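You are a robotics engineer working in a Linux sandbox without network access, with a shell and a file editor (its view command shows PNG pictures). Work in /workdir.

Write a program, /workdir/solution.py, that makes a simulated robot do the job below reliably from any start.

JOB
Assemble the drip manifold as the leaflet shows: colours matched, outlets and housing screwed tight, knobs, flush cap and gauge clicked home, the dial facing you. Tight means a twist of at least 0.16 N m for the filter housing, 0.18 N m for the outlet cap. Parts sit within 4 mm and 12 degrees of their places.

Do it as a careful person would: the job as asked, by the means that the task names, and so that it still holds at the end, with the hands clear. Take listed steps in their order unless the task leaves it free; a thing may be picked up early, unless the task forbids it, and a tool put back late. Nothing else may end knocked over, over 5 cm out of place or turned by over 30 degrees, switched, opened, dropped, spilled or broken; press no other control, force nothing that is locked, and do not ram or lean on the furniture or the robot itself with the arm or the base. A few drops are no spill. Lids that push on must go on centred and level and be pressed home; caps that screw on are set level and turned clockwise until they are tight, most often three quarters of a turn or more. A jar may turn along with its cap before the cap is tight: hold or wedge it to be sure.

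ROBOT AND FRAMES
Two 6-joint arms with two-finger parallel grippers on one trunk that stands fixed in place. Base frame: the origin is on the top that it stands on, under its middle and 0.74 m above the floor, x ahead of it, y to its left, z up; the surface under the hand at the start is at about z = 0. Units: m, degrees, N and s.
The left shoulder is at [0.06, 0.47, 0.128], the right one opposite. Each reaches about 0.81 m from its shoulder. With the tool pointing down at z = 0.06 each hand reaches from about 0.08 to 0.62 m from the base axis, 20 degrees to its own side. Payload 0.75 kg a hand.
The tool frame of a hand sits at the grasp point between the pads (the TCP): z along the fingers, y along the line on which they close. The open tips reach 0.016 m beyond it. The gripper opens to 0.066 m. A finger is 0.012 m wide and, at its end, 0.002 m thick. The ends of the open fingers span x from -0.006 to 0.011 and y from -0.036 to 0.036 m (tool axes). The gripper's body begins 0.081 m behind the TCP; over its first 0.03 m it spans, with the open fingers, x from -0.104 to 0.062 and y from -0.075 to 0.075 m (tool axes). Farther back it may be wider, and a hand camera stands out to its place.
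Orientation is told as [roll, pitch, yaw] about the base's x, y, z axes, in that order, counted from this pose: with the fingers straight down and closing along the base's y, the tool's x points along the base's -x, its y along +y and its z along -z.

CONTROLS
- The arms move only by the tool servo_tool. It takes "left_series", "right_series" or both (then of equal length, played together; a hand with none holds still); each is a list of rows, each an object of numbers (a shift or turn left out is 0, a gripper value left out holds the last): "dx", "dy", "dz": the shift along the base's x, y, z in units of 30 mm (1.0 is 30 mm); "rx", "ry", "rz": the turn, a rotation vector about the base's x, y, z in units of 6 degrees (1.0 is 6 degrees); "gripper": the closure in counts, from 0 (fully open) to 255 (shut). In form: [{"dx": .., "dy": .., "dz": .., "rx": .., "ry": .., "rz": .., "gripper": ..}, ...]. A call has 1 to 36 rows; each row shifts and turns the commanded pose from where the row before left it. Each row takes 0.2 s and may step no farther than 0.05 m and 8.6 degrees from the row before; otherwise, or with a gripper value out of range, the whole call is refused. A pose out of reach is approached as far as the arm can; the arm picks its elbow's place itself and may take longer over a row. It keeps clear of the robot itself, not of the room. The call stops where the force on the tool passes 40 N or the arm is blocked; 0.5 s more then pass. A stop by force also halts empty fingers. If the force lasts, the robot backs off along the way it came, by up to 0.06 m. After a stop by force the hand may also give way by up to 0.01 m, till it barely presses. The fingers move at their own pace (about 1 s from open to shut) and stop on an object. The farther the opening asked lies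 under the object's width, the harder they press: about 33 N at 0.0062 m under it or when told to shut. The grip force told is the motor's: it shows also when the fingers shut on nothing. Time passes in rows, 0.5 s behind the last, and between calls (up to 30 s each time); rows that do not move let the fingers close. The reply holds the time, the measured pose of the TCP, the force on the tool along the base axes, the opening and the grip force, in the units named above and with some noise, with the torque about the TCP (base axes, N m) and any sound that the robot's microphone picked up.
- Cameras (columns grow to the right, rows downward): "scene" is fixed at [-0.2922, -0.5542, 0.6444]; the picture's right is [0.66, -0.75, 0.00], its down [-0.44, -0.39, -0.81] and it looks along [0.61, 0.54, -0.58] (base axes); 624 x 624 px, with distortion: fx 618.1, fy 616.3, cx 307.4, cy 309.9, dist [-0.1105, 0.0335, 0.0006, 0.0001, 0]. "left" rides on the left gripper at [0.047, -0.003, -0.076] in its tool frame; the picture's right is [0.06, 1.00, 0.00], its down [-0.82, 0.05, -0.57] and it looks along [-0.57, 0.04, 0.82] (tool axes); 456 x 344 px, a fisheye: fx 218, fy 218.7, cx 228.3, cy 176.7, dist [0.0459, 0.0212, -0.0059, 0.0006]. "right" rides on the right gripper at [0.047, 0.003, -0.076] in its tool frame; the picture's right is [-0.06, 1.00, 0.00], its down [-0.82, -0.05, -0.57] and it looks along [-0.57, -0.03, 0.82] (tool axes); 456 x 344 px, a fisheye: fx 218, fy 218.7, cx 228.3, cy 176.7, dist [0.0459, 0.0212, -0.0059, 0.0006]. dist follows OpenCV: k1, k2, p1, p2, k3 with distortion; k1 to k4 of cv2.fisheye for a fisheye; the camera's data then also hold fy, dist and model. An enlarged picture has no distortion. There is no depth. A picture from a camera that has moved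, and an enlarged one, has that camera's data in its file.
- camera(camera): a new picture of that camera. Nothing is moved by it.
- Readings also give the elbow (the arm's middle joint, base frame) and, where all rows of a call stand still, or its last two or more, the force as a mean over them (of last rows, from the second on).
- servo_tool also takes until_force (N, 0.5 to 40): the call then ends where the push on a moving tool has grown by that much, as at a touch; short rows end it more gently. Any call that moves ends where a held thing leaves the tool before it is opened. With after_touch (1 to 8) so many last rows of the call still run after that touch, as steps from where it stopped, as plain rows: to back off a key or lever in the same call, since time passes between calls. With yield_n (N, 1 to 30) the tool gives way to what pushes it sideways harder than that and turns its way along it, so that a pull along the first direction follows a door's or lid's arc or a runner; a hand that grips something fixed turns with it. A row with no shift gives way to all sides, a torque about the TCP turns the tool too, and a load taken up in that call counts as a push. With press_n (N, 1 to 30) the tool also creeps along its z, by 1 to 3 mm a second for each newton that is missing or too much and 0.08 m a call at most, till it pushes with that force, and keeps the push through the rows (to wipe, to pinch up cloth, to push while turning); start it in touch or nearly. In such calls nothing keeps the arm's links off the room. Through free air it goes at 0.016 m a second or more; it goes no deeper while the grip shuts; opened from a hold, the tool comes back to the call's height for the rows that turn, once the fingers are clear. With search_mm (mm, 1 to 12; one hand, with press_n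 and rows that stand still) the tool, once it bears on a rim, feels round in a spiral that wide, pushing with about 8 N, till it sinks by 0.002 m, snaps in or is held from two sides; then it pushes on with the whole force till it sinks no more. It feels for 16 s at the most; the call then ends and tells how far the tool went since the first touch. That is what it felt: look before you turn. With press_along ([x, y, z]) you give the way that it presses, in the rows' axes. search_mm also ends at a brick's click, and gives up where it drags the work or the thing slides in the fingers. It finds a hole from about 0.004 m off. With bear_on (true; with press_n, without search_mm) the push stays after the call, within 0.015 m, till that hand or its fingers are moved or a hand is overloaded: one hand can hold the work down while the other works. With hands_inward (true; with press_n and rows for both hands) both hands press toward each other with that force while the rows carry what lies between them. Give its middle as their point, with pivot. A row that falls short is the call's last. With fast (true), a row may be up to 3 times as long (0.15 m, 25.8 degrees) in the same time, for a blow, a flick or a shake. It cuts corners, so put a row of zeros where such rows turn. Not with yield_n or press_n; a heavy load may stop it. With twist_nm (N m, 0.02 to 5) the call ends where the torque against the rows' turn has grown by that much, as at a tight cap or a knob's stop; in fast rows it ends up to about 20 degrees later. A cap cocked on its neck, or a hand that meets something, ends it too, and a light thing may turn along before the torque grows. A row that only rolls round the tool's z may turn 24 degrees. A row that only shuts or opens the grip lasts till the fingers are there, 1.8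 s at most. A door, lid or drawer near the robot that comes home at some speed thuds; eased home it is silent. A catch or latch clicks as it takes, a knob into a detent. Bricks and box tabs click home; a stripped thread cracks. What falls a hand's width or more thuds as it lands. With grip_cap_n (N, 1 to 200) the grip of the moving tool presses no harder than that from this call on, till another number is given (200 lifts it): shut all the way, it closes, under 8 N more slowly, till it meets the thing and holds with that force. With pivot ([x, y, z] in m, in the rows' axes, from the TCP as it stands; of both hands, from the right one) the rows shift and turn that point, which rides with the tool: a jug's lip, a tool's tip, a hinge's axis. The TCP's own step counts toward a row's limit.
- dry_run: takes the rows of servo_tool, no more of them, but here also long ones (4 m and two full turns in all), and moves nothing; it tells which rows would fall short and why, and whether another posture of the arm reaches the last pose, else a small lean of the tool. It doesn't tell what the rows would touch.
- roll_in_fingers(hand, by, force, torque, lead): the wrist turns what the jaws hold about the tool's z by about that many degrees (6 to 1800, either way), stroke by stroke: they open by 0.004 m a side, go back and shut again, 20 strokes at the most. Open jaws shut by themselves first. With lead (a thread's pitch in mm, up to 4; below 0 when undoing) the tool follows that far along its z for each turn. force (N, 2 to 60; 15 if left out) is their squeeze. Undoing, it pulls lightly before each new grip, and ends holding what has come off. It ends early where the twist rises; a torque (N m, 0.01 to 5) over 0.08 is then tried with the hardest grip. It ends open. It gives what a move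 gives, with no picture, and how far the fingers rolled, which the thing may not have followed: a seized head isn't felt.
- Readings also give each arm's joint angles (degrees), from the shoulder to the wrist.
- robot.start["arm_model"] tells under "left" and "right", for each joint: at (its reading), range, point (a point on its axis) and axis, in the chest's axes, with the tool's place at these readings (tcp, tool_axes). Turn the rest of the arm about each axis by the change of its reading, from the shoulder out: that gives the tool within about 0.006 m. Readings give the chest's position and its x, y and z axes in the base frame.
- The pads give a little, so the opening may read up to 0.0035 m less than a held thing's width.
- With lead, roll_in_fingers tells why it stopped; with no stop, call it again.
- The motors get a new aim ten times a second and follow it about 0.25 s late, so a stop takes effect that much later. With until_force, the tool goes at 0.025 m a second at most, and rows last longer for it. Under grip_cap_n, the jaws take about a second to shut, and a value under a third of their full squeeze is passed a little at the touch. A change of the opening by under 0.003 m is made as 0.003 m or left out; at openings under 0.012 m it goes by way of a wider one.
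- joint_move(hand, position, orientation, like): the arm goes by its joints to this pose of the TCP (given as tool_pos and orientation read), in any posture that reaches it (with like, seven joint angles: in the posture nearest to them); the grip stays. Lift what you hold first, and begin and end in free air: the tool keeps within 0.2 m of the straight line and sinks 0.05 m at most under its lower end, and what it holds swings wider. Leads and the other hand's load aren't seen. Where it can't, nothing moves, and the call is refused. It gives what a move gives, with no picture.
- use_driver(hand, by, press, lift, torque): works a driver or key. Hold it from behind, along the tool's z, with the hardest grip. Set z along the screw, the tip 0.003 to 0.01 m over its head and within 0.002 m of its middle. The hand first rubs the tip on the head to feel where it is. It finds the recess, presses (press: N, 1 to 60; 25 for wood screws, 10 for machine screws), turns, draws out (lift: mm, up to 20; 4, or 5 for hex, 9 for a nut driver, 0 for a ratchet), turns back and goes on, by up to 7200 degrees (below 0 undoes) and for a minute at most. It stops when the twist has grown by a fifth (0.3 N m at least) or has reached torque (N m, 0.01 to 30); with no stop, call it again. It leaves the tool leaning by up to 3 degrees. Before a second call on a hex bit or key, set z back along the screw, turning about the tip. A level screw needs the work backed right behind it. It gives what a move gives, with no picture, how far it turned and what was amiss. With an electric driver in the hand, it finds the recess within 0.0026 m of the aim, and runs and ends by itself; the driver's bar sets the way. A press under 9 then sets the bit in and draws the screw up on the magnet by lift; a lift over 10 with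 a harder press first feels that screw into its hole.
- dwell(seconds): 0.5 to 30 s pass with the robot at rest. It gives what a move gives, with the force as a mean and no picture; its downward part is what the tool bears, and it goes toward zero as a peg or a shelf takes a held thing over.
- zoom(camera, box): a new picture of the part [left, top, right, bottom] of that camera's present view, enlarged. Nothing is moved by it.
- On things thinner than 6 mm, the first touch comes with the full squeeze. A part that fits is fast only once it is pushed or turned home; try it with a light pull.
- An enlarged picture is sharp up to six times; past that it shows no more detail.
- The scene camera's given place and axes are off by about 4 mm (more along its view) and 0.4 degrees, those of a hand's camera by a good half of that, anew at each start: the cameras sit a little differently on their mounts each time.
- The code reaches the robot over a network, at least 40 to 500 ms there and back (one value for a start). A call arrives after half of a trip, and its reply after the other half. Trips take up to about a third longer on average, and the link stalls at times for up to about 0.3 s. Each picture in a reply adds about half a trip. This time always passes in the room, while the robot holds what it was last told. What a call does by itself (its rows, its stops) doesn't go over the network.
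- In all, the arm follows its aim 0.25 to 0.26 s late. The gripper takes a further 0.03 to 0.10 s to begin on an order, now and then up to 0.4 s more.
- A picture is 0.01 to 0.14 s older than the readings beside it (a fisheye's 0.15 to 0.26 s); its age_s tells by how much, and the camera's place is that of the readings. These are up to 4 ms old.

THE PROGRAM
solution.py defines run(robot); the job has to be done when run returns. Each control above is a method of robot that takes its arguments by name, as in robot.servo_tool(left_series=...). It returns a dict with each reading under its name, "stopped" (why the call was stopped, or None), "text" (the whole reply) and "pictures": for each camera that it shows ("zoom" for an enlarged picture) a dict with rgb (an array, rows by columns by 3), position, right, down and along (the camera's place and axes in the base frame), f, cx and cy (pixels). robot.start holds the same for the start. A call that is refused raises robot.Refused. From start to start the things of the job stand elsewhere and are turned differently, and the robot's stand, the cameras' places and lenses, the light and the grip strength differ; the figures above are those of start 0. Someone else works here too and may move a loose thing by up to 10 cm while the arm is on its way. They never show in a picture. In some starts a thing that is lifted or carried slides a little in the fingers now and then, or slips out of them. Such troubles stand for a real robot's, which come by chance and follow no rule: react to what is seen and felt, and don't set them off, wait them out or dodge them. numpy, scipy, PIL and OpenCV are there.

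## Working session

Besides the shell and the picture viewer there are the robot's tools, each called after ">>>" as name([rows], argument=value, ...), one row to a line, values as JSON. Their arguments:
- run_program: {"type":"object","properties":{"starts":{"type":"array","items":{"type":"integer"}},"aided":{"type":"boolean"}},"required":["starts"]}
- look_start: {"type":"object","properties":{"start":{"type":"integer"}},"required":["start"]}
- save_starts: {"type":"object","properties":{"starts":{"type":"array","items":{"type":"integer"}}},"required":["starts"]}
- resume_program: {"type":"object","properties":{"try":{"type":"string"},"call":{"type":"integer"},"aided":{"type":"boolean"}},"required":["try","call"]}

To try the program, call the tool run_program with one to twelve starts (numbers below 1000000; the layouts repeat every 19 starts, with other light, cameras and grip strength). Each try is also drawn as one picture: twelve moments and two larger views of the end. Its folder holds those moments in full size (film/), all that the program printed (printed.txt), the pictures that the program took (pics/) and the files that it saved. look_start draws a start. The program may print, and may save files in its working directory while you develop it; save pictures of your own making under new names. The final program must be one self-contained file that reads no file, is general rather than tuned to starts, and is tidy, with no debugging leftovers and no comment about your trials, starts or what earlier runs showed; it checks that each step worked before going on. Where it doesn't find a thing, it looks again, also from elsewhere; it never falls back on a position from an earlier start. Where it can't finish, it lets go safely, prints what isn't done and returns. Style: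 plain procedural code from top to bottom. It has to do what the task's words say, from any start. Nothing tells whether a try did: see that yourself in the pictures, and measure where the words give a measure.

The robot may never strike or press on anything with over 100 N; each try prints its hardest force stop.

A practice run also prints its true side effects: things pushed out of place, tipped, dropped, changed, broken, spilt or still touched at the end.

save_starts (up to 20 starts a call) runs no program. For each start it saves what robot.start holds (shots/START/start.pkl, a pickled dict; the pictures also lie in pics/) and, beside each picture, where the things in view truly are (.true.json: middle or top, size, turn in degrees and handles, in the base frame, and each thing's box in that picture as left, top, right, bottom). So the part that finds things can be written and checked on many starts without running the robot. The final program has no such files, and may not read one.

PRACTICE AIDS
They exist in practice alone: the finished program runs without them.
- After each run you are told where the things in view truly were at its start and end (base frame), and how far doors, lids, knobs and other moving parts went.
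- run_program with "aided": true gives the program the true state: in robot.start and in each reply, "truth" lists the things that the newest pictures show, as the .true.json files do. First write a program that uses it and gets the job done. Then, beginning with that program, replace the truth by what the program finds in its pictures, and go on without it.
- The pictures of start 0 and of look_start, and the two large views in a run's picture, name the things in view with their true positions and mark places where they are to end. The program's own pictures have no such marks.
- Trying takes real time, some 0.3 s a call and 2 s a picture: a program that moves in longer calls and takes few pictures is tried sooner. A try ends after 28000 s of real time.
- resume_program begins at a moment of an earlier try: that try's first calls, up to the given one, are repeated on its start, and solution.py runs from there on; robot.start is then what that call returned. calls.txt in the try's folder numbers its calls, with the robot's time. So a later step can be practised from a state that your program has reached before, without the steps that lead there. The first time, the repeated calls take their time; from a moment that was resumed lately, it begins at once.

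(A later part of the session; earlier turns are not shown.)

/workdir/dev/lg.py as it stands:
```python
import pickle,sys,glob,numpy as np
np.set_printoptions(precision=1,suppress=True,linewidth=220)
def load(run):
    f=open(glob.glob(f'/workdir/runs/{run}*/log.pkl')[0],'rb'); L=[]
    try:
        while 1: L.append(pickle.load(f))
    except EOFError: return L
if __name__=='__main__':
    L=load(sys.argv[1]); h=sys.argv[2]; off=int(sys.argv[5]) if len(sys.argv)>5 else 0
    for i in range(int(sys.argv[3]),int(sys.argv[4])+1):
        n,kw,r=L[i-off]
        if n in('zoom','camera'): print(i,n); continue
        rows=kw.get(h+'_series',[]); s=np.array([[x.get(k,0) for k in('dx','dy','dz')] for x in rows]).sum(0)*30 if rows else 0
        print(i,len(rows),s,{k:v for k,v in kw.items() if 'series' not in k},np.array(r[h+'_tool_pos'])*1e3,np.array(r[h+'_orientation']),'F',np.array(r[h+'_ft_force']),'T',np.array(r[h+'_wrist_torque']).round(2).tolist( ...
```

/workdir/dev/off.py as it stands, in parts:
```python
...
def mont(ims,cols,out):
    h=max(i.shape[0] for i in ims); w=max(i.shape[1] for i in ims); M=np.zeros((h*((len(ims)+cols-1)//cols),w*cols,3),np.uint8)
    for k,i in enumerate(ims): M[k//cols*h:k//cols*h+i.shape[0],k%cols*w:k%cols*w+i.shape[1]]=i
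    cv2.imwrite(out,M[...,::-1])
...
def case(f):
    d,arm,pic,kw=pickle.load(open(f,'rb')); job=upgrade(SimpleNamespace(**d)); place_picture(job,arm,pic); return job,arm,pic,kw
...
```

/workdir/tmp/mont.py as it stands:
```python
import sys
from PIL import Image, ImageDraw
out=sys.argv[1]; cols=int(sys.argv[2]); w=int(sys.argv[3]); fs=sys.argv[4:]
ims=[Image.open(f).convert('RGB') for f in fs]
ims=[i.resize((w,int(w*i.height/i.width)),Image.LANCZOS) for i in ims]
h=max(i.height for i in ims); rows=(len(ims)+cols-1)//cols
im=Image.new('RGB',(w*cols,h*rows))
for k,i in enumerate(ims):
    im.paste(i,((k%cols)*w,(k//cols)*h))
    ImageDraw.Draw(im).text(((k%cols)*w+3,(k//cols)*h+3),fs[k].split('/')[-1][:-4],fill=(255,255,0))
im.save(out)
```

```bash
cd /workdir/runs/036_start36; python ../../tmp/mont.py ../../tmp/m.png 3 600 ov/0829_hand_marker.jpg ov/0831_board.jpg ov/0833_hand_marker.jpg ov/0845_hand_marker.jpg ov/0859_hand_marker.jpg ov/0886_look_marker.jpg; python ../../dev/lg.py 036_start36 right 828 845 | cut -c1-200; grep "TAKE.*marker" dev.txt
```

```text
828 6 [ 4.5  2.3 69.3] {} [ 417.4 -355.4  148.1] [  2.6   0.8 118.6] F [ 1.3  1.3 -7.5] T [0.01, -0.3, 0.01] 0.0028  
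829 zoom
830 12 [ 62.2 185.3  18.5] {} [ 482.8 -166.8  159. ] [ 0.5  0.1 86.5] F [21.2 14.9  5.8] T [-0.22, 0.12, 0.01] 0.0028  
831 camera
832 11 [  2.9  -1.6 -36. ] {} [ 484.4 -171.9  144.4] [-0.9 -0.4 85.3] F [1.6 1.8 5. ] T [-0.22, 0.2, 0.01] 0.0028  
833 zoom
834 11 [-0.4  0.8 -4.9] {} [ 483.6 -170.3  139.7] [-0.1  2.  85.7] F [3.2 2.7 5.6] T [-0.24, 0.21, 0.01] 0.0028  
835 3 [ 0.1  0.1 -7.8] {} [ 483.6 -170.   132.3] [ 0.4  2.5 85.7] F [-9.5 -6.4  1.3] T [0.18, -0.16, 0.02] 0.0028  
836 2 [ 0.  0. -4.] {} [ 483.7 -169.9  132.2] [ 0.5  2.5 85.7] F [-8.9 -7.   3.5] T [0.05, -0.05, 0.02] 0.0028  
837 33 [0. 0. 0.] {} [ 483.8 -168.9  131.4] [ 0.5  2.5 85.7] F [3.1 1.9 9.7] T [-0.16, 0.26, 0.0] 0.0028  
838 33 [ 0. -0.  0.] {} [ 483.6 -168.5  131.2] [ 0.7  2.5 85.8] F [-1.3 -0.8  6.2] T [-0.08, 0.2, 0.0] 0.0028  
839 33 [0. 0. 0.] {} [ 483.1 -168.   130.8] [ 0.7  2.6 85.8] F [-5.1 -4.   5.3] T [-0.01, 0.1, 0.0] 0.003  
840 2 [-0. -0. -4.] {} [ 484.4 -168.4  130.6] [ 0.4  2.5 85.7] F [-12.8  -8.3   5.4] T [0.03, -0.31, 0.01] 0.0028  
841 1 [ 1.9  2.3 17.8] {} [ 485.1 -167.7  132.7] [ 0.3  2.4 85.7] F [-10.8  -8.4  -4.7] T [0.08, -0.13, 0.02] 0.0028  
842 3 [-1.3 -5.4 30.3] {} [ 484.1 -172.6  145.6] [ 0.1  2.  85.6] F [-0.8  0.7 -7. ] T [0.06, -0.31, 0.0] 0.0028  
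843 camera
844 11 [ -2.1   2.9 -29. ] {} [ 482.2 -168.9  141.2] [-0.2  1.7 85.8] F [-3.8 -3.1  1.1] T [0.22, -0.18, 0.05] 0.0028  
845 zoom
#745 TAKE green marker right [ 0.37 -0.38  0.01] cost 20.26 tilts 45.31 45.00 room 12.00 t 1615.50
#770 TAKE orange marker right [ 0.44 -0.34  0.  ] cost 6.15 tilts 22.73 22.50 room 12.00 t 1662.80
#794 TAKE blue marker right [ 0.33 -0.41  0.01] cost 1.85 tilts 7.51 7.50 room 12.00 t 1710.50
#819 TAKE red marker right [ 0.4  -0.36  0.  ] cost 1.24 tilts 4.60 0.00 room 12.00 t 1748.60
#881 TAKE red marker right [0.22 0.   0.  ] cost 2.09 tilts 0.00 0.00 room 12.00 t 1928.90
#920 TAKE red marker right [ 0.22 -0.   -0.  ] cost 4.10 tilts 0.11 0.00 room 12.00 t 2008.10
```

View /workdir/tmp/m.png

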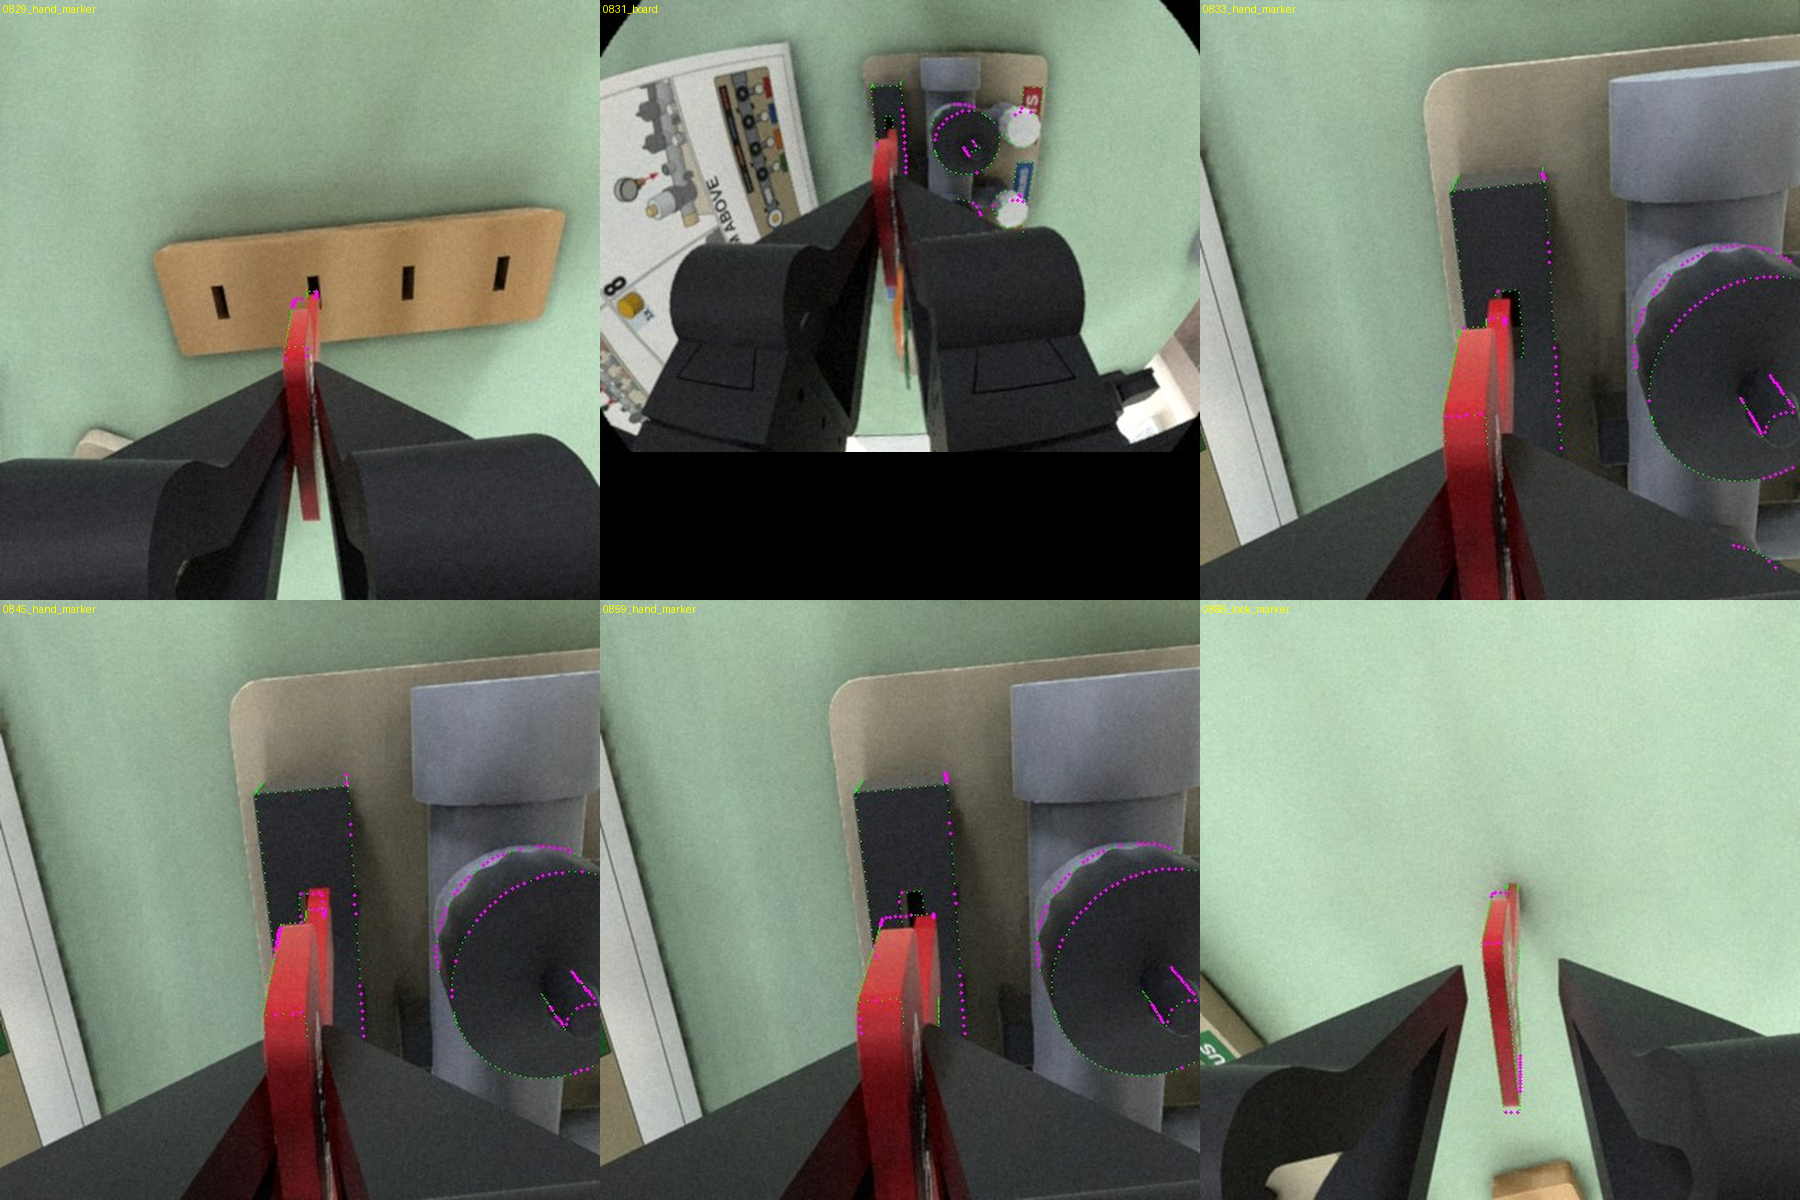

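```bash
cd /workdir; for s in 43:855:905 44:720:770; do IFS=: read a b c <<< "$s"; awk -F'[# ]' -v b=$b -v c=$c '$2>=b && $2<=c' runs/036_start$a/dev.txt | grep -v -E "things|board|look" | cut -c1-130; done; ls runs/036_start43/film runs/036_start44/ov | tail -60 | tr '\n' ' '
```

```text
#855 miss [ -0.74  -0.48 -55.38] [ 0.12 -0.67  0.65]
#857 miss [-2.29 -3.45  0.14] [ 0.3  -0.32 -0.17]
#859 miss [ 1.45 -0.16  0.73] [-0.34 -0.15 -1.35]
#860 shut t 1578.70 F [-2.78 -1.1   2.3 ] T [ 0.11 -0.28 -0.07] open 2.90 33.00
#862 in hand [-3.37 -0.03 -4.13  0.28 -1.35  1.37] match 0.87 69
#863 CHECKPOINT over marker t 3226 cpu 75
#866 in hand [-2.12  0.03 -4.22  0.08 -0.49  1.34] match 0.67 101
#866 line up [-2.78 -1.41  5.4 ]
#867 line up [ 0.01 -0.11  5.81]
#868 dip [-0.45 -0.02 23.63] aim 22.61 t 1592.20 F [-3.3 -3.2  5.7] T [ 0.13 -0.05 -0.01] open 2.90 32.80
#869 dip [-0.34 -0.02 23.53] aim 18.61 t 1593.30 F [10.9  6.6 15.6] T [-0.24  0.41  0.06] open 2.90 32.80
#870 scribbled [-0.56  1.07 23.23] t 1600.50 F [-5.  -5.   6.5] T [ 0.25 -0.22  0.03] open 2.90 32.90
#871 scribbled [-2.75  1.45 22.76] t 1607.80 F [-10.7  -7.5   4.1] T [0.   0.04 0.  ] open 2.90 32.90
#872 scribbled [-2.73  0.72 22.06] t 1615.10 F [-2.1 -3.   6.3] T [ 0.02  0.   -0.02] open 2.90 32.80
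#877 in hand [-2.3  -0.02 -4.84 -0.14 -1.65  1.31] match 0.82 111
#877 line up [-2.16  2.92  9.94]
#878 line up [-0.31 -0.09  1.62]
#879 dip [-0.34 -0.53 22.64] aim 21.80 t 1624.80 F [-9.  -7.9  0.8] T [-0.04  0.02  0.  ] open 2.90 33.10
#880 dip [-0.14 -0.33 22.54] aim 17.80 t 1625.90 F [-16.4 -13.2  -0.6] T [ 0.24 -0.37  0.  ] open 2.90 32.90
#881 scribbled [-0.7  -0.04 22.44] t 1633.10 F [-5.  -5.7  4.5] T [ 0.16 -0.16 -0.05] open 2.90 32.80
#882 scribbled [-1.04  1.75 22.44] t 1640.40 F [-6.  -4.8  4.5] T [ 0.14 -0.21 -0.05] open 2.90 33.20
#883 scribbled [-3.08  1.36 21.78] t 1647.60 F [-10.3  -8.4   1.7] T [ 0.15 -0.12  0.02] open 2.90 32.70
#884 searched [ 0.67  0.47 19.88] t 1665.10 F [ 1.52  0.28 14.58] T [0.26 0.27 0.02] open 2.90 32.70
#885 dip [ 0.98 -0.33 19.68] aim 15.88 t 1666.10 F [-3.5  1.8 11. ] T [ 0.77 -0.05 -0.04] open 2.90 33.40
#890 in hand [ 0.55  0.22 -5.69 -0.28 -3.13  1.32] match 0.40 60
#890 line up [0.04 0.11 6.73]
#891 dip [-1.78 -0.86 21.8 ] aim 23.53 t 1673.20 F [-11.2  -9.8  -2.5] T [ 0.2  -0.22 -0.05] open 2.90 32.50
#892 dip [-2.09 -0.89 20.81] aim 19.53 t 1674.30 F [-16.2 -14.6  -2.3] T [ 0.31 -0.35 -0.05] open 2.90 33.00
#893 dip [-2.25 -0.8  20.82] aim 15.53 t 1675.40 F [-8.3 -7.3  3. ] T [0.06 0.04 0.03] open 2.90 32.50
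#894 scribbled [-2.24  0.17 20.81] t 1682.70 F [-11.4  -9.3   1.5] T [ 0.38 -0.41 -0.03] open 2.90 33.40
#895 scribbled [-2.36  0.35 20.83] t 1689.90 F [ 2.7  2.4 11.2] T [-0.22  0.29  0.07] open 2.90 33.30
#896 scribbled [-2.81  1.02 20.63] t 1697.20 F [-2.4 -2.   7. ] T [ 0.21 -0.19 -0.02] open 2.90 32.80
#897 searched [-1.79  2.2  20.19] t 1714.40 F [ 1.64  0.27 14.52] T [ 0.79 -0.34 -0.03] open 2.90 32.70
#898 dip [-1.29  1.44 20.29] aim 16.19 t 1715.50 F [ 2.5  5.7 12.7] T [0.17 0.38 0.06] open 2.90 32.90
#900 TROUBLE the marker would not go in
#900 CHECKPOINT trouble t 3605 cpu 76
#904 slid? 0.38 0.82 33
#904 in hand [ -3.22  -0.58  -7.59  -0.4  -11.78   0.99] match 0.82 33
#721 miss [ 0.47 -1.21 -3.22] [ 0.26  0.26 -0.43]
#723 miss [ 0.38  0.15 -0.24] [0.11 0.17 0.09]
#724 shut t 1497.00 F [-0.96 -0.82  4.02] T [-0.15  0.01  0.08] open 2.70 32.60
#726 in hand [-0.51 -0.17 -0.91  0.04  0.13  0.3 ] match 0.96 86
#727 CHECKPOINT over marker t 3094 cpu 67
#730 in hand [ 2.23 -0.18 -1.63 -0.11  0.55  0.3 ] match 0.67 101
#730 line up [-2.98 -3.73 -2.96]
#731 line up [-0.84 -0.09  3.86]
#732 dip [-1.99 -0.9  21.83] aim 21.80 t 1510.40 F [-16.6 -19.1  -5.4] T [ 0.28 -0.21 -0.04] open 2.70 33.50
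#733 dip [-1.68 -0.5  21.73] aim 17.80 t 1511.50 F [-16.8 -20.4  -4.6] T [ 0.27 -0.23 -0.02] open 2.70 33.20
#734 scribbled [-1.33  0.85 21.62] t 1519.00 F [ 5.2  4.6 11.6] T [-0.28  0.19  0.08] open 2.70 33.10
#735 scribbled [-1.45  0.88 21.33] t 1526.30 F [-6.6 -8.6  0.3] T [ 0.31 -0.24 -0.02] open 2.70 33.30
#736 scribbled [-1.83  1.38 21.13] t 1533.60 F [2.5 3.2 6.4] T [-0.2   0.12  0.03] open 2.90 33.20
#741 in hand [ 3.29 -0.21 -1.96 -0.09  1.48  0.26] match 0.73 108
#741 line up [-1.72 -4.99  0.01]
#742 line up [0.68 0.31 4.55]
#743 dip [-2.    0.53 23.03] aim 21.80 t 1544.00 F [-12.9 -13.8  -2.9] T [ 0.27 -0.21 -0.04] open 2.70 33.00
#744 dip [-2.    0.63 23.03] aim 17.80 t 1545.10 F [-14.7 -16.5  -0.7] T [ 0.09 -0.05  0.01] open 2.70 33.30
#745 scribbled [-1.57  1.52 22.83] t 1552.40 F [-15.1 -17.4  -3. ] T [ 0.38 -0.29 -0.03] open 2.70 32.70
#746 scribbled [-1.58  2.49 22.72] t 1559.80 F [-12.9 -13.4  -1.4] T [ 0.37 -0.26 -0.1 ] open 2.90 32.90
#747 scribbled [-3.56  2.23 22.17] t 1567.10 F [-15.6 -17.5  -4.2] T [ 0.37 -0.26 -0.08] open 2.90 33.20
#748 searched [ 1.49  2.45 18.4 ] t 1584.60 F [ 0.61  1.15 14.26] T [0.12 0.28 0.  ] open 3.10 32.90
#749 dip [ 1.12  1.37 18.02] aim 14.40 t 1585.70 F [-4.7  0.6 13.6] T [ 0.46  0.07 -0.05] open 3.10 33.00
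#754 in hand [ 3.47 -0.21 -2.19 -0.21  0.97  0.23] match 0.55 84
#754 line up [-0.03 -0.61 -1.33]
#755 dip [-1.24 -0.16 20.78] aim 19.47 t 1593.50 F [6.6 6.3 5.5] T [-0.26  0.27  0.09] open 2.70 33.10
#756 dip [-1.5  -0.25 19.01] aim 15.47 t 1594.80 F [-16.2 -18.3  -2.5] T [ 0.28 -0.2  -0.03] open 2.70 33.10
#757 scribbled [-1.29  0.92 19.  ] t 1602.10 F [-7.4 -9.8  3.2] T [ 0.19 -0.15 -0.01] open 2.70 32.70
#758 scribbled [-1.65  1.31 18.81] t 1609.50 F [-4.6 -6.5  2.7] T [ 0.09 -0.02 -0.02] open 2.70 32.90
#759 scribbled [-2.14  0.67 17.94] t 1616.80 F [-1.6 -1.7  6.8] T [-0.09  0.14  0.09] open 2.90 32.80
#760 dip [-0.25  1.21 17.82] aim 11.47 t 1617.90 F [14.3 13.2 18.4] T [-0.48  0.33  0.12] open 2.70 32.60
#761 searched [ 2.65  5.37 12.42] t 1634.80 F [ 0.87 -1.12 14.03] T [ 0.44 -0.14 -0.03] open 2.90 33.50
#762 dip [ 2.83  4.43 11.94] aim 6.42 t 1636.40 F [ 4.   4.7 20. ] T [0.08 0.31 0.08] open 2.90 32.60
#764 TROUBLE the marker would not go in
#764 CHECKPOINT trouble t 3489 cpu 68
#768 slid? 0.29 0.93 63
#768 in hand [  2.68  -0.24  -0.87  -0.14 -15.4    0.1 ] match 0.93 63
#770 down [-0.88 -1.82 -4.19] t 1649.30 F [-1.1 -3.3  4.7] T [ 0.05 -0.02 -0.01] open 2.70 33.10
0654_look_gauge.jpg 0657_hand_gauge.jpg 0659_board.jpg 0661_hand_gauge.jpg 0667_check_gauge.jpg 0670_board.jpg 0670_hover_gauge.jpg 0679_board.jpg 0688_check_gauge.jpg 0692_hover_marker.jpg 0693_look_marker.jpg 0695_look_marker.jpg 0698_hand_marker.jpg 0700_board.jpg 0702_hand_marker.jpg 0714_check_marker.jpg 0716_check_marker.jpg 0718_hover_marker.jpg 0719_look_marker.jpg 0721_look_marker.jpg 0723_look_marker.jpg 0726_hand_marker.jpg 0728_board.jpg 0730_hand_marker.jpg 0739_board.jpg 0741_hand_marker.jpg 0752_board.jpg 0754_hand_marker.jpg 0768_hand_marker.jpg 0777_hover_marker.jpg 0781_hover_marker.jpg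 0782_look_marker.jpg 0784_look_marker.jpg 0787_hand_marker.jpg 0789_hand_marker.jpg 0796_hover_marker.jpg 0797_look_marker.jpg 0799_look_marker.jpg 0802_hand_marker.jpg 0806_hand_marker.jpg 0815_check_marker.jpg 0817_check_marker.jpg 0819_hover_marker.jpg 0820_look_marker.jpg 0822_look_marker.jpg 0825_hand_marker.jpg 0827_board.jpg 0829_hand_marker.jpg 0840_check_marker.jpg 0842_check_marker.jpg 0844_hover_marker.jpg 0845_look_marker.jpg 0847_look_marker.jpg 0850_hand_marker.jpg 0852_board.jpg 0854_hand_marker.jpg 0862_board.jpg 0864_hand_marker.jpg 0874_check_marker.jpg 0876_check_marker.jpg 
```

View /workdir/runs/036_start43/film.png

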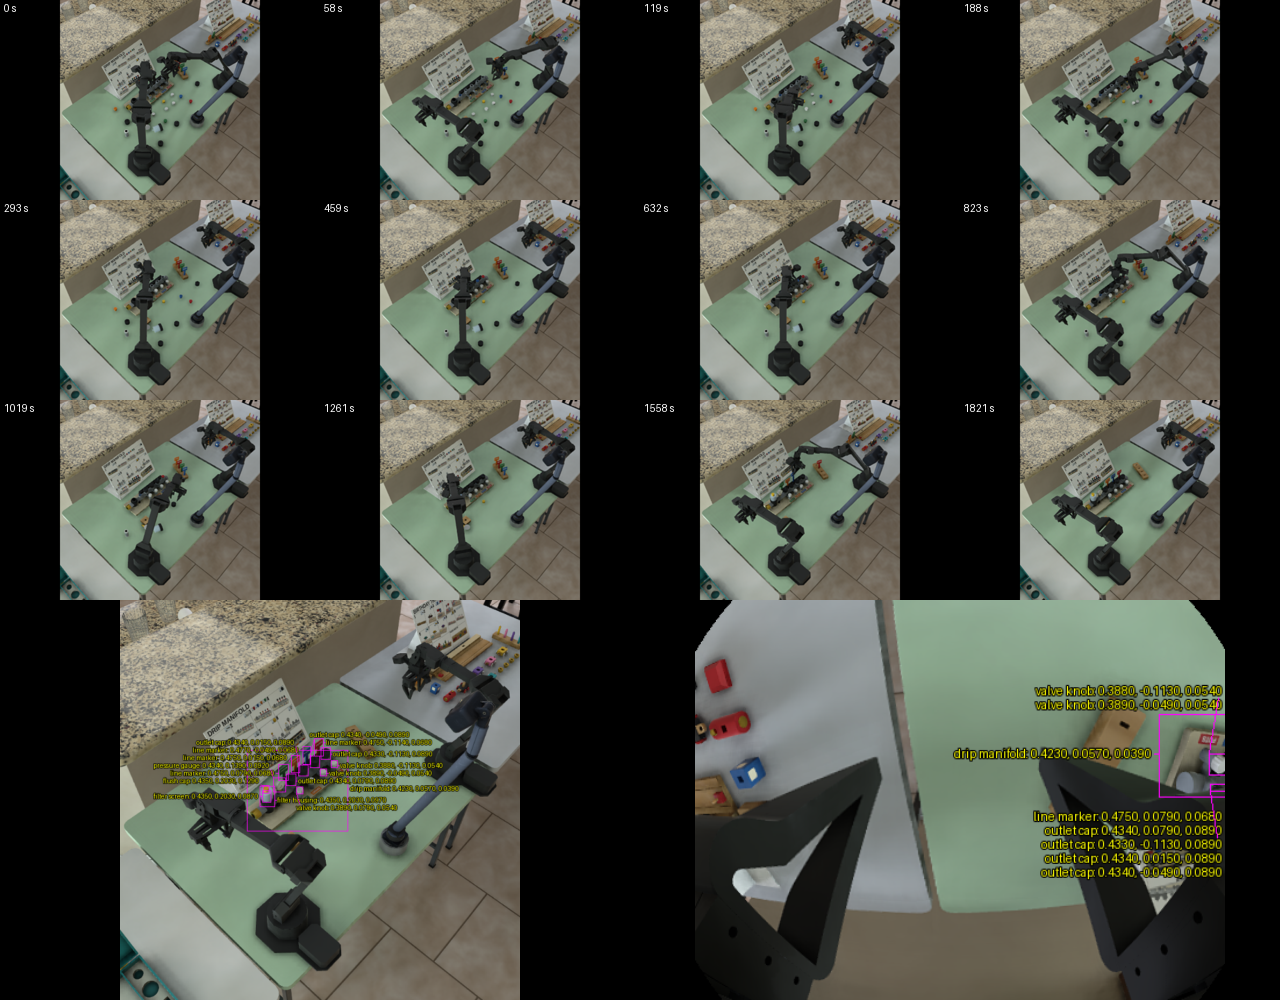

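```bash
cd /workdir; cat > dev/t42.py <<'E'
import re,glob,collections,sys,numpy as np
np.set_printoptions(precision=1,suppress=True)
want=sys.argv[1]; mouth={'marker':24.8,'knob':9,'insert':15.5,'cap':18.7,'gauge':13.7,'flush cap':9.9,'screen':16.2,'housing':11.8}[want]
rows=[]
for f in sorted(glob.glob('/workdir/runs/0[23]*/dev.txt')):
    kind=None; L=open(f).read().split('\n'); seq=[]; arm=None; tilt=0
    for l in L:
        m=re.match(r'#(\d+) CHECKPOINT (.*) t \d',l)
        if m: kind=m.group(2)[5:] if m.group(2).startswith('over') else None
        m=re.match(r'#(\d+) TAKE .* (left|right) .* tilts (\S+) (\S+)',l)
        if m: arm=m.group(2); tilt=float(m.group(4))
        m=re.match(r'#(\d+) (dip|scribbled|searched|sunk|line up) \[(.*?)\]',l)
        if m and kind==want:
            seq.append((m.group(2),np.array([float(x) for x in m.group(3).split()]),f.split('/')[-2],m.group(1),arm,tilt))
    for i,s in enumerate(seq[:-1]):
        if s[0]=='line up' and seq[i+1][0]=='dip':
            j=i+1
            while j<len(seq) and seq[j][0]=='dip': j+=1
            if j==len(seq): continue
            k=j; ns=0
            while k<len(seq) and seq[k][0] not in('sunk','line up'): ns+=seq[k][0]=='scribbled'; k+=1
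            ok=k<len(seq) and seq[k][0]=='sunk'
            land=next((t for t in seq[i+1:j] if t[1][2]<mouth+0.5),seq[j-1])
            rows.append((ns if ok else 9,s[2],s[3],s[4],s[5],s[1],land[1],seq[j-1][1][2]))
for r in sorted(rows,key=lambda r:(r[0],r[3])): print(*r)
E
python dev/t42.py marker
```

```text
0 032_start4 883 right 22.5 [-0.1  0.1  4.9] [-0.8  0.2 16.7] 8.13
0 033_start29 901 right 7.5 [-0.5 -0.2  0.6] [-1.4 -0.2 19.9] 9.98
0 033_start29 928 right 0.0 [-0.2  0.2  4.4] [-1.4  0.2 21.7] 9.97
0 033_start31 809 right 30.0 [1.4 0.3 6.2] [-0.9  0.3 22.2] 10.27
0 036_start33 781 right 37.5 [1.1 0.5 4.5] [-1.6  1.  22.2] 10.37
0 036_start34 905 right 22.5 [-0.5  0.9  3.4] [-1.5  0.5 21.2] 9.82
0 036_start36 809 right 7.5 [-0.3  0.1  4.9] [-1.4 -0.5 21.6] 8.2
0 036_start36 933 right 0.0 [-0.3 -0.8  4.2] [-1.9 -0.6 22. ] 8.77
0 036_start39 785 right 0.0 [-0.5 -0.2  4.4] [-2.2 -0.8 21.3] 8.28
0 036_start39 810 right 0.0 [0.4 0.1 4.4] [-1.3 -0.6 20. ] 5.37
0 036_start42 863 right 15.0 [-0.1 -0.2 11.8] [-1.8 -0.5 22.6] 9.86
0 036_start43 842 right 22.5 [-0.3  0.3  2.5] [-0.7 -0.3 23.9] 6.32
0 036_start50 783 right 7.5 [0.7 0.8 7.2] [-1.   0.1 22.5] 9.11
1 032_start4 858 left 37.5 [-0.8 -0.   4.5] [-0.6  0.7 19.2] 18.77
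1 033_start22 783 right 37.5 [0.2 0.2 5.4] [ 0.1  0.  23.5] 22.87
1 033_start22 827 right 7.5 [-0.6 -0.7  0.7] [-0.7 -0.1 24.8] 24.76
1 033_start22 865 right 0.0 [0.2 0.9 5.6] [-1.  -0.1 21.6] 20.89
1 033_start29 858 right 37.5 [ 0.3 -0.6  4.7] [-1.1  0.6 24.4] 22.8
1 033_start29 879 right 22.5 [-1.  -0.2  0.7] [-2.6  0.8 23.1] 22.83
1 033_start31 861 right 0.0 [-0.  -0.7  2.2] [-2.4 -0.2 21.9] 21.52
1 033_start32 834 right 37.5 [-0.6 -0.6  4.6] [-1.1 -0.2 23.6] 23.41
1 033_start32 860 right 22.5 [ 0.4 -0.8 15. ] [-2.5 -1.5 23.1] 23.13
1 036_start33 803 right 22.5 [0.2 0.7 5.5] [-1.6  1.2 24.8] 23.72
1 036_start33 828 right 7.5 [-0.5 -0.3  3.6] [-1.9  0.  25.5] 25.52
1 036_start33 855 right 0.0 [-0.6 -1.2  4.4] [-2.  -1.  22.9] 21.86
1 036_start34 835 right 52.5 [0.7 0.2 4.6] [-0.6 -0.3 23.6] 23.34
1 036_start34 927 right 7.5 [-0.5  0.3  4.3] [-1.5 -0.3 24.8] 21.75
1 036_start36 759 right 45.0 [0.5 1.1 5.9] [ 0.3  2.1 28.2] 28.25
1 036_start39 725 right 22.5 [-0.6  1.2  5.4] [-1.4  0.6 23.4] 23.1
1 036_start39 760 right 0.0 [-0.2 -1.1  4.1] [-2.6 -1.4 23. ] 22.94
1 036_start40 734 right 37.5 [-0.3  0.1  2.9] [-1.1  0.7 22.8] 22.59
1 036_start40 762 right 22.5 [-0.8 -0.5  4.1] [-1.5 -0.7 24.2] 21.12
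1 036_start40 784 right 7.5 [0.1 0.6 7.5] [-0.8  0.3 26.3] 26.32
1 036_start40 811 right 0.0 [-1.   0.2  5.5] [-1.9 -0.7 23. ] 23.0
1 036_start42 816 right 45.0 [-0.1 -0.3  3.3] [-0.5  0.1 23.7] 23.73
1 036_start42 840 right 30.0 [-0.7  0.5  5.3] [-1.5 -0.1 22.7] 22.64
1 036_start42 901 right 0.0 [-1.1 -0.1  4.9] [-1.3  0.3 22.3] 21.89
1 036_start43 791 right 52.5 [ 0.9 -0.3  3.2] [-1.2  0.3 22.6] 21.19
1 036_start43 815 right 37.5 [-0.3  0.3  4.8] [-2.1  0.6 24.2] 24.22
1 036_start43 946 right 52.5 [-0.5  0.5  4.7] [-0.4 -0.8 26.1] 26.09
1 036_start44 807 right 52.5 [-0.3  0.1  4.3] [ 0.  -0.3 25.2] 25.23
1 036_start44 831 right 0.0 [-0.6 -1.   5. ] [-0.6 -2.1 23.7] 11.81
1 036_start44 865 right 0.0 [0.  0.1 5.1] [ 0.2  0.  29.5] 29.49
1 036_start50 754 right 22.5 [-0.1 -0.4  0.1] [-1.   0.1 22.4] 22.34
1 036_start50 811 right 0.0 [-0.2 -1.3  2.7] [-0.8 -0.8 25.9] 25.92
1 036_start50 835 right 0.0 [-1.   0.3  3.9] [-1.9 -0.1 24.7] 24.74
2 033_start22 805 right 22.5 [ 0.4 -0.5  4.4] [-1.4 -0.7 23.3] 23.26
2 033_start32 884 right 7.5 [ 0.4 -0.1 12.4] [-1.9  0.3 25.6] 25.61
2 036_start34 874 right 37.5 [-0.5 -0.8  3.8] [-1.8 -0.9 23.9] 23.93
2 036_start36 783 right 22.5 [-0.6 -0.2  5. ] [-2.3 -0.  25.6] 25.58
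3 033_start32 912 right 0.0 [-0.4  0.8  6.1] [-1.6  0.7 22.8] 22.65
3 036_start44 702 right 37.5 [-0.7 -0.6  8.3] [-2.1 -1.4 22.6] 22.39
9 033_start31 841 right 0.0 [ 0.4 -0.9  2.5] [ 0.7 -0.3 26.9] 26.88
9 033_start31 850 right 0.0 [0.8 0.1 6. ] [-0.9  0.4 25.3] 25.26
9 036_start36 834 right 0.0 [-0.6  0.5  4.8] [-1.5 -0.  22.2] 22.09
9 036_start36 846 right 0.0 [ 0.6 -0.9  4. ] [-0.2 -1.3 21.3] 21.02
9 036_start36 860 right 0.0 [ 0.1 -0.5  5.3] [-2.4 -1.5 20.8] 20.16
9 036_start39 749 right 0.0 [-0.5  0.7  4.4] [-3.5  0.7 23.3] 23.24
9 036_start43 867 right 7.5 [ 0.  -0.1  5.8] [-0.5 -0.  23.6] 23.53
9 036_start43 878 right 7.5 [-0.3 -0.1  1.6] [-0.3 -0.5 22.6] 22.54
9 036_start43 890 right 7.5 [0.  0.1 6.7] [-1.8 -0.9 21.8] 20.82
9 036_start44 731 right 15.0 [-0.8 -0.1  3.9] [-2.  -0.9 21.8] 21.73
9 036_start44 742 right 15.0 [0.7 0.3 4.5] [-2.   0.5 23. ] 23.03
9 036_start44 754 right 15.0 [-0.  -0.6 -1.3] [-1.2 -0.2 20.8] 19.01
9 036_start44 855 right 0.0 [ 0.  -0.9  4.8] [ 0.  -0.8 29.5] 29.53
```

```bash
cd /workdir; cat > dev/t43.py <<'E'
from off import *
ims=[]
for f in ['036_start36/cases/0833_hand_marker','036_start43/cases/0866_hand_marker','036_start44/cases/0730_hand_marker','036_start44/cases/0702_hand_marker']:
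    job,arm,pic,kw=case('/workdir/runs/'+f+'.pkl'); print(pic['rgb'].shape,pic['f']); ims.append(np.clip(pic['rgb']*1.3,0,255).astype(np.uint8))
for s in (43,44):
    f=sorted(glob.glob(f'/workdir/runs/036_start{s}/cases/*_markers.pkl'))[0]
    job,arm,pic,kw=case(f); ims.append(np.clip(pic['rgb']*1.3,0,255).astype(np.uint8))
mont(ims,3,'/workdir/tmp/m.png')
E
cd dev; python t43.py
```

```text
(456, 456, 3) 601.2
(456, 456, 3) 536.5
(456, 456, 3) 488.2
(456, 456, 3) 477.5
```

View /workdir/tmp/m.png

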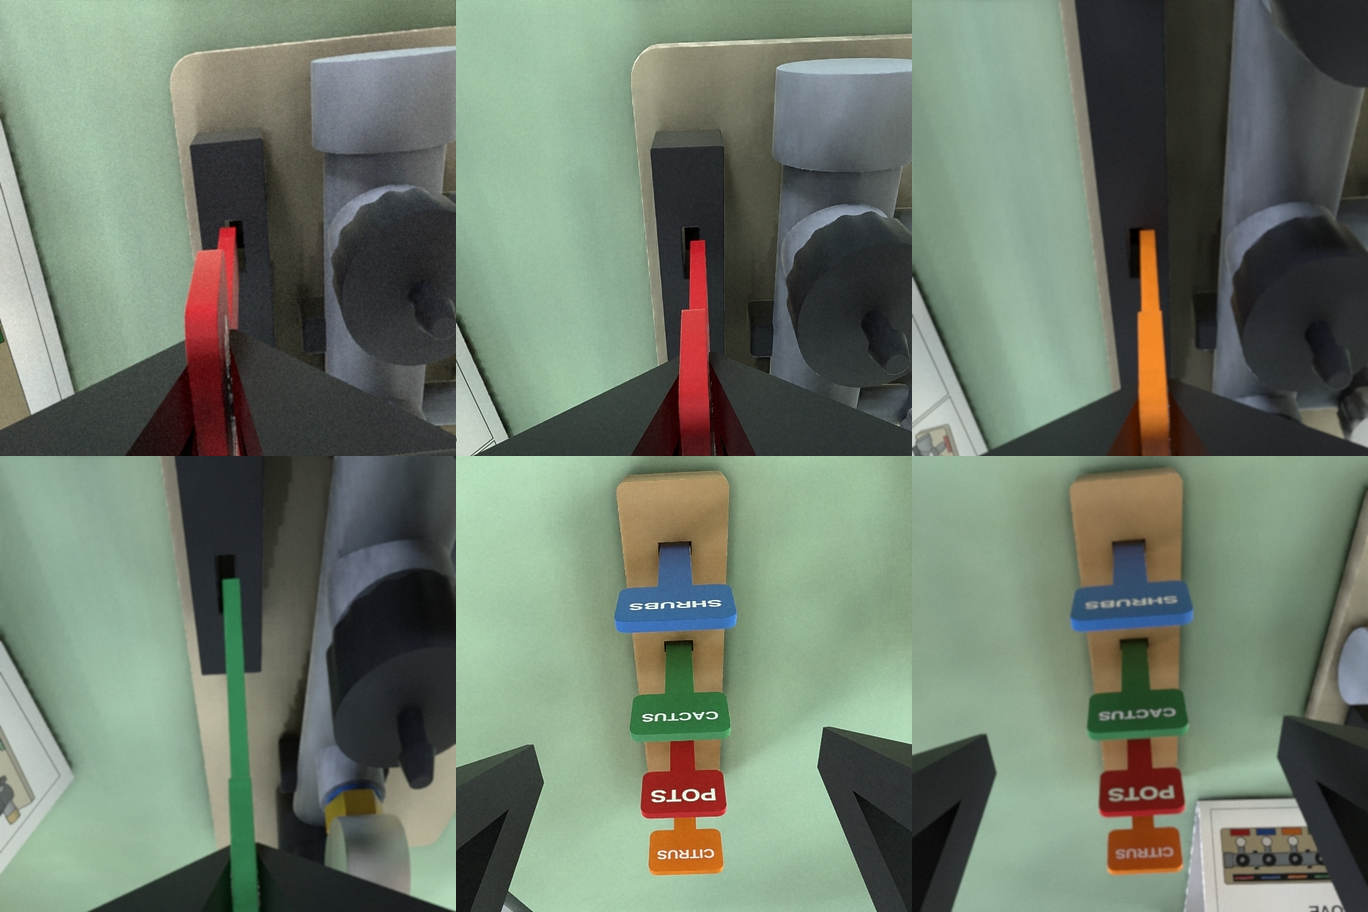

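```bash
cd /workdir; ls runs/036_start43/film; ls runs/036_start43/ov | tail -14 | tr '\n' ' '; cd runs; python - <<'E'
import cv2,glob
fs=sorted(glob.glob('036_start43/ov/09[1-9]*'))+sorted(glob.glob('036_start44/ov/07[7-9]*'))
print(fs)
E
python ../tmp/mont.py ../tmp/m.png 4 450 $(ls 036_start43/ov/09[1-4]*[rd]_marker.jpg 036_start43/ov/09[1-4]*look_marker.jpg | sort | head -6) $(ls 036_start44/ov/07[7-9]* | head -6)
```

```text
00_0s.png
01_58s.png
02_119s.png
03_188s.png
04_293s.png
05_459s.png
06_632s.png
07_823s.png
08_1019s.png
09_1261s.png
10_1558s.png
11_1821s.png
0914_look_marker.jpg 0918_hover_marker.jpg 0919_look_marker.jpg 0921_look_marker.jpg 0924_hand_marker.jpg 0926_hand_marker.jpg 0933_hover_marker.jpg 0934_look_marker.jpg 0936_look_marker.jpg 0938_look_marker.jpg 0941_hand_marker.jpg 0945_hand_marker.jpg 0954_check_marker.jpg 0956_check_marker.jpg ['036_start43/ov/0913_hover_marker.jpg', '036_start43/ov/0914_look_marker.jpg', '036_start43/ov/0918_hover_marker.jpg', '036_start43/ov/0919_look_marker.jpg', '036_start43/ov/0921_look_marker.jpg', '036_start43/ov/0924_hand_marker.jpg', '036_start43/ov/0926_hand_marker.jpg', '036_start43/ov/0933_hover_marker.jpg', '036_start43/ov/0934_look_marker.jpg', '036_start43/ov/0936_look_marker.jpg', '036_start43/ov/0938_look_marker.jpg', '036_start43/ov/0941_hand_marker.jpg', '036_start43/ov/0945_hand_marker.jpg', '036_start43/ov/0954_check_marker.jpg', '036_start43/ov/0956_check_marker.jpg', '036_start44/ov/0777_hover_marker.jpg', '036_start44/ov/0781_hover_marker.jpg', '036_start44/ov/0782_look_marker.jpg', '036_start44/ov/0784_look_marker.jpg', '036_start44/ov/0787_hand_marker.jpg', '036_start44/ov/0789_hand_marker.jpg', '036_start44/ov/0796_hover_marker.jpg', '036_start44/ov/0797_look_marker.jpg', '036_start44/ov/0799_look_marker.jpg']
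```

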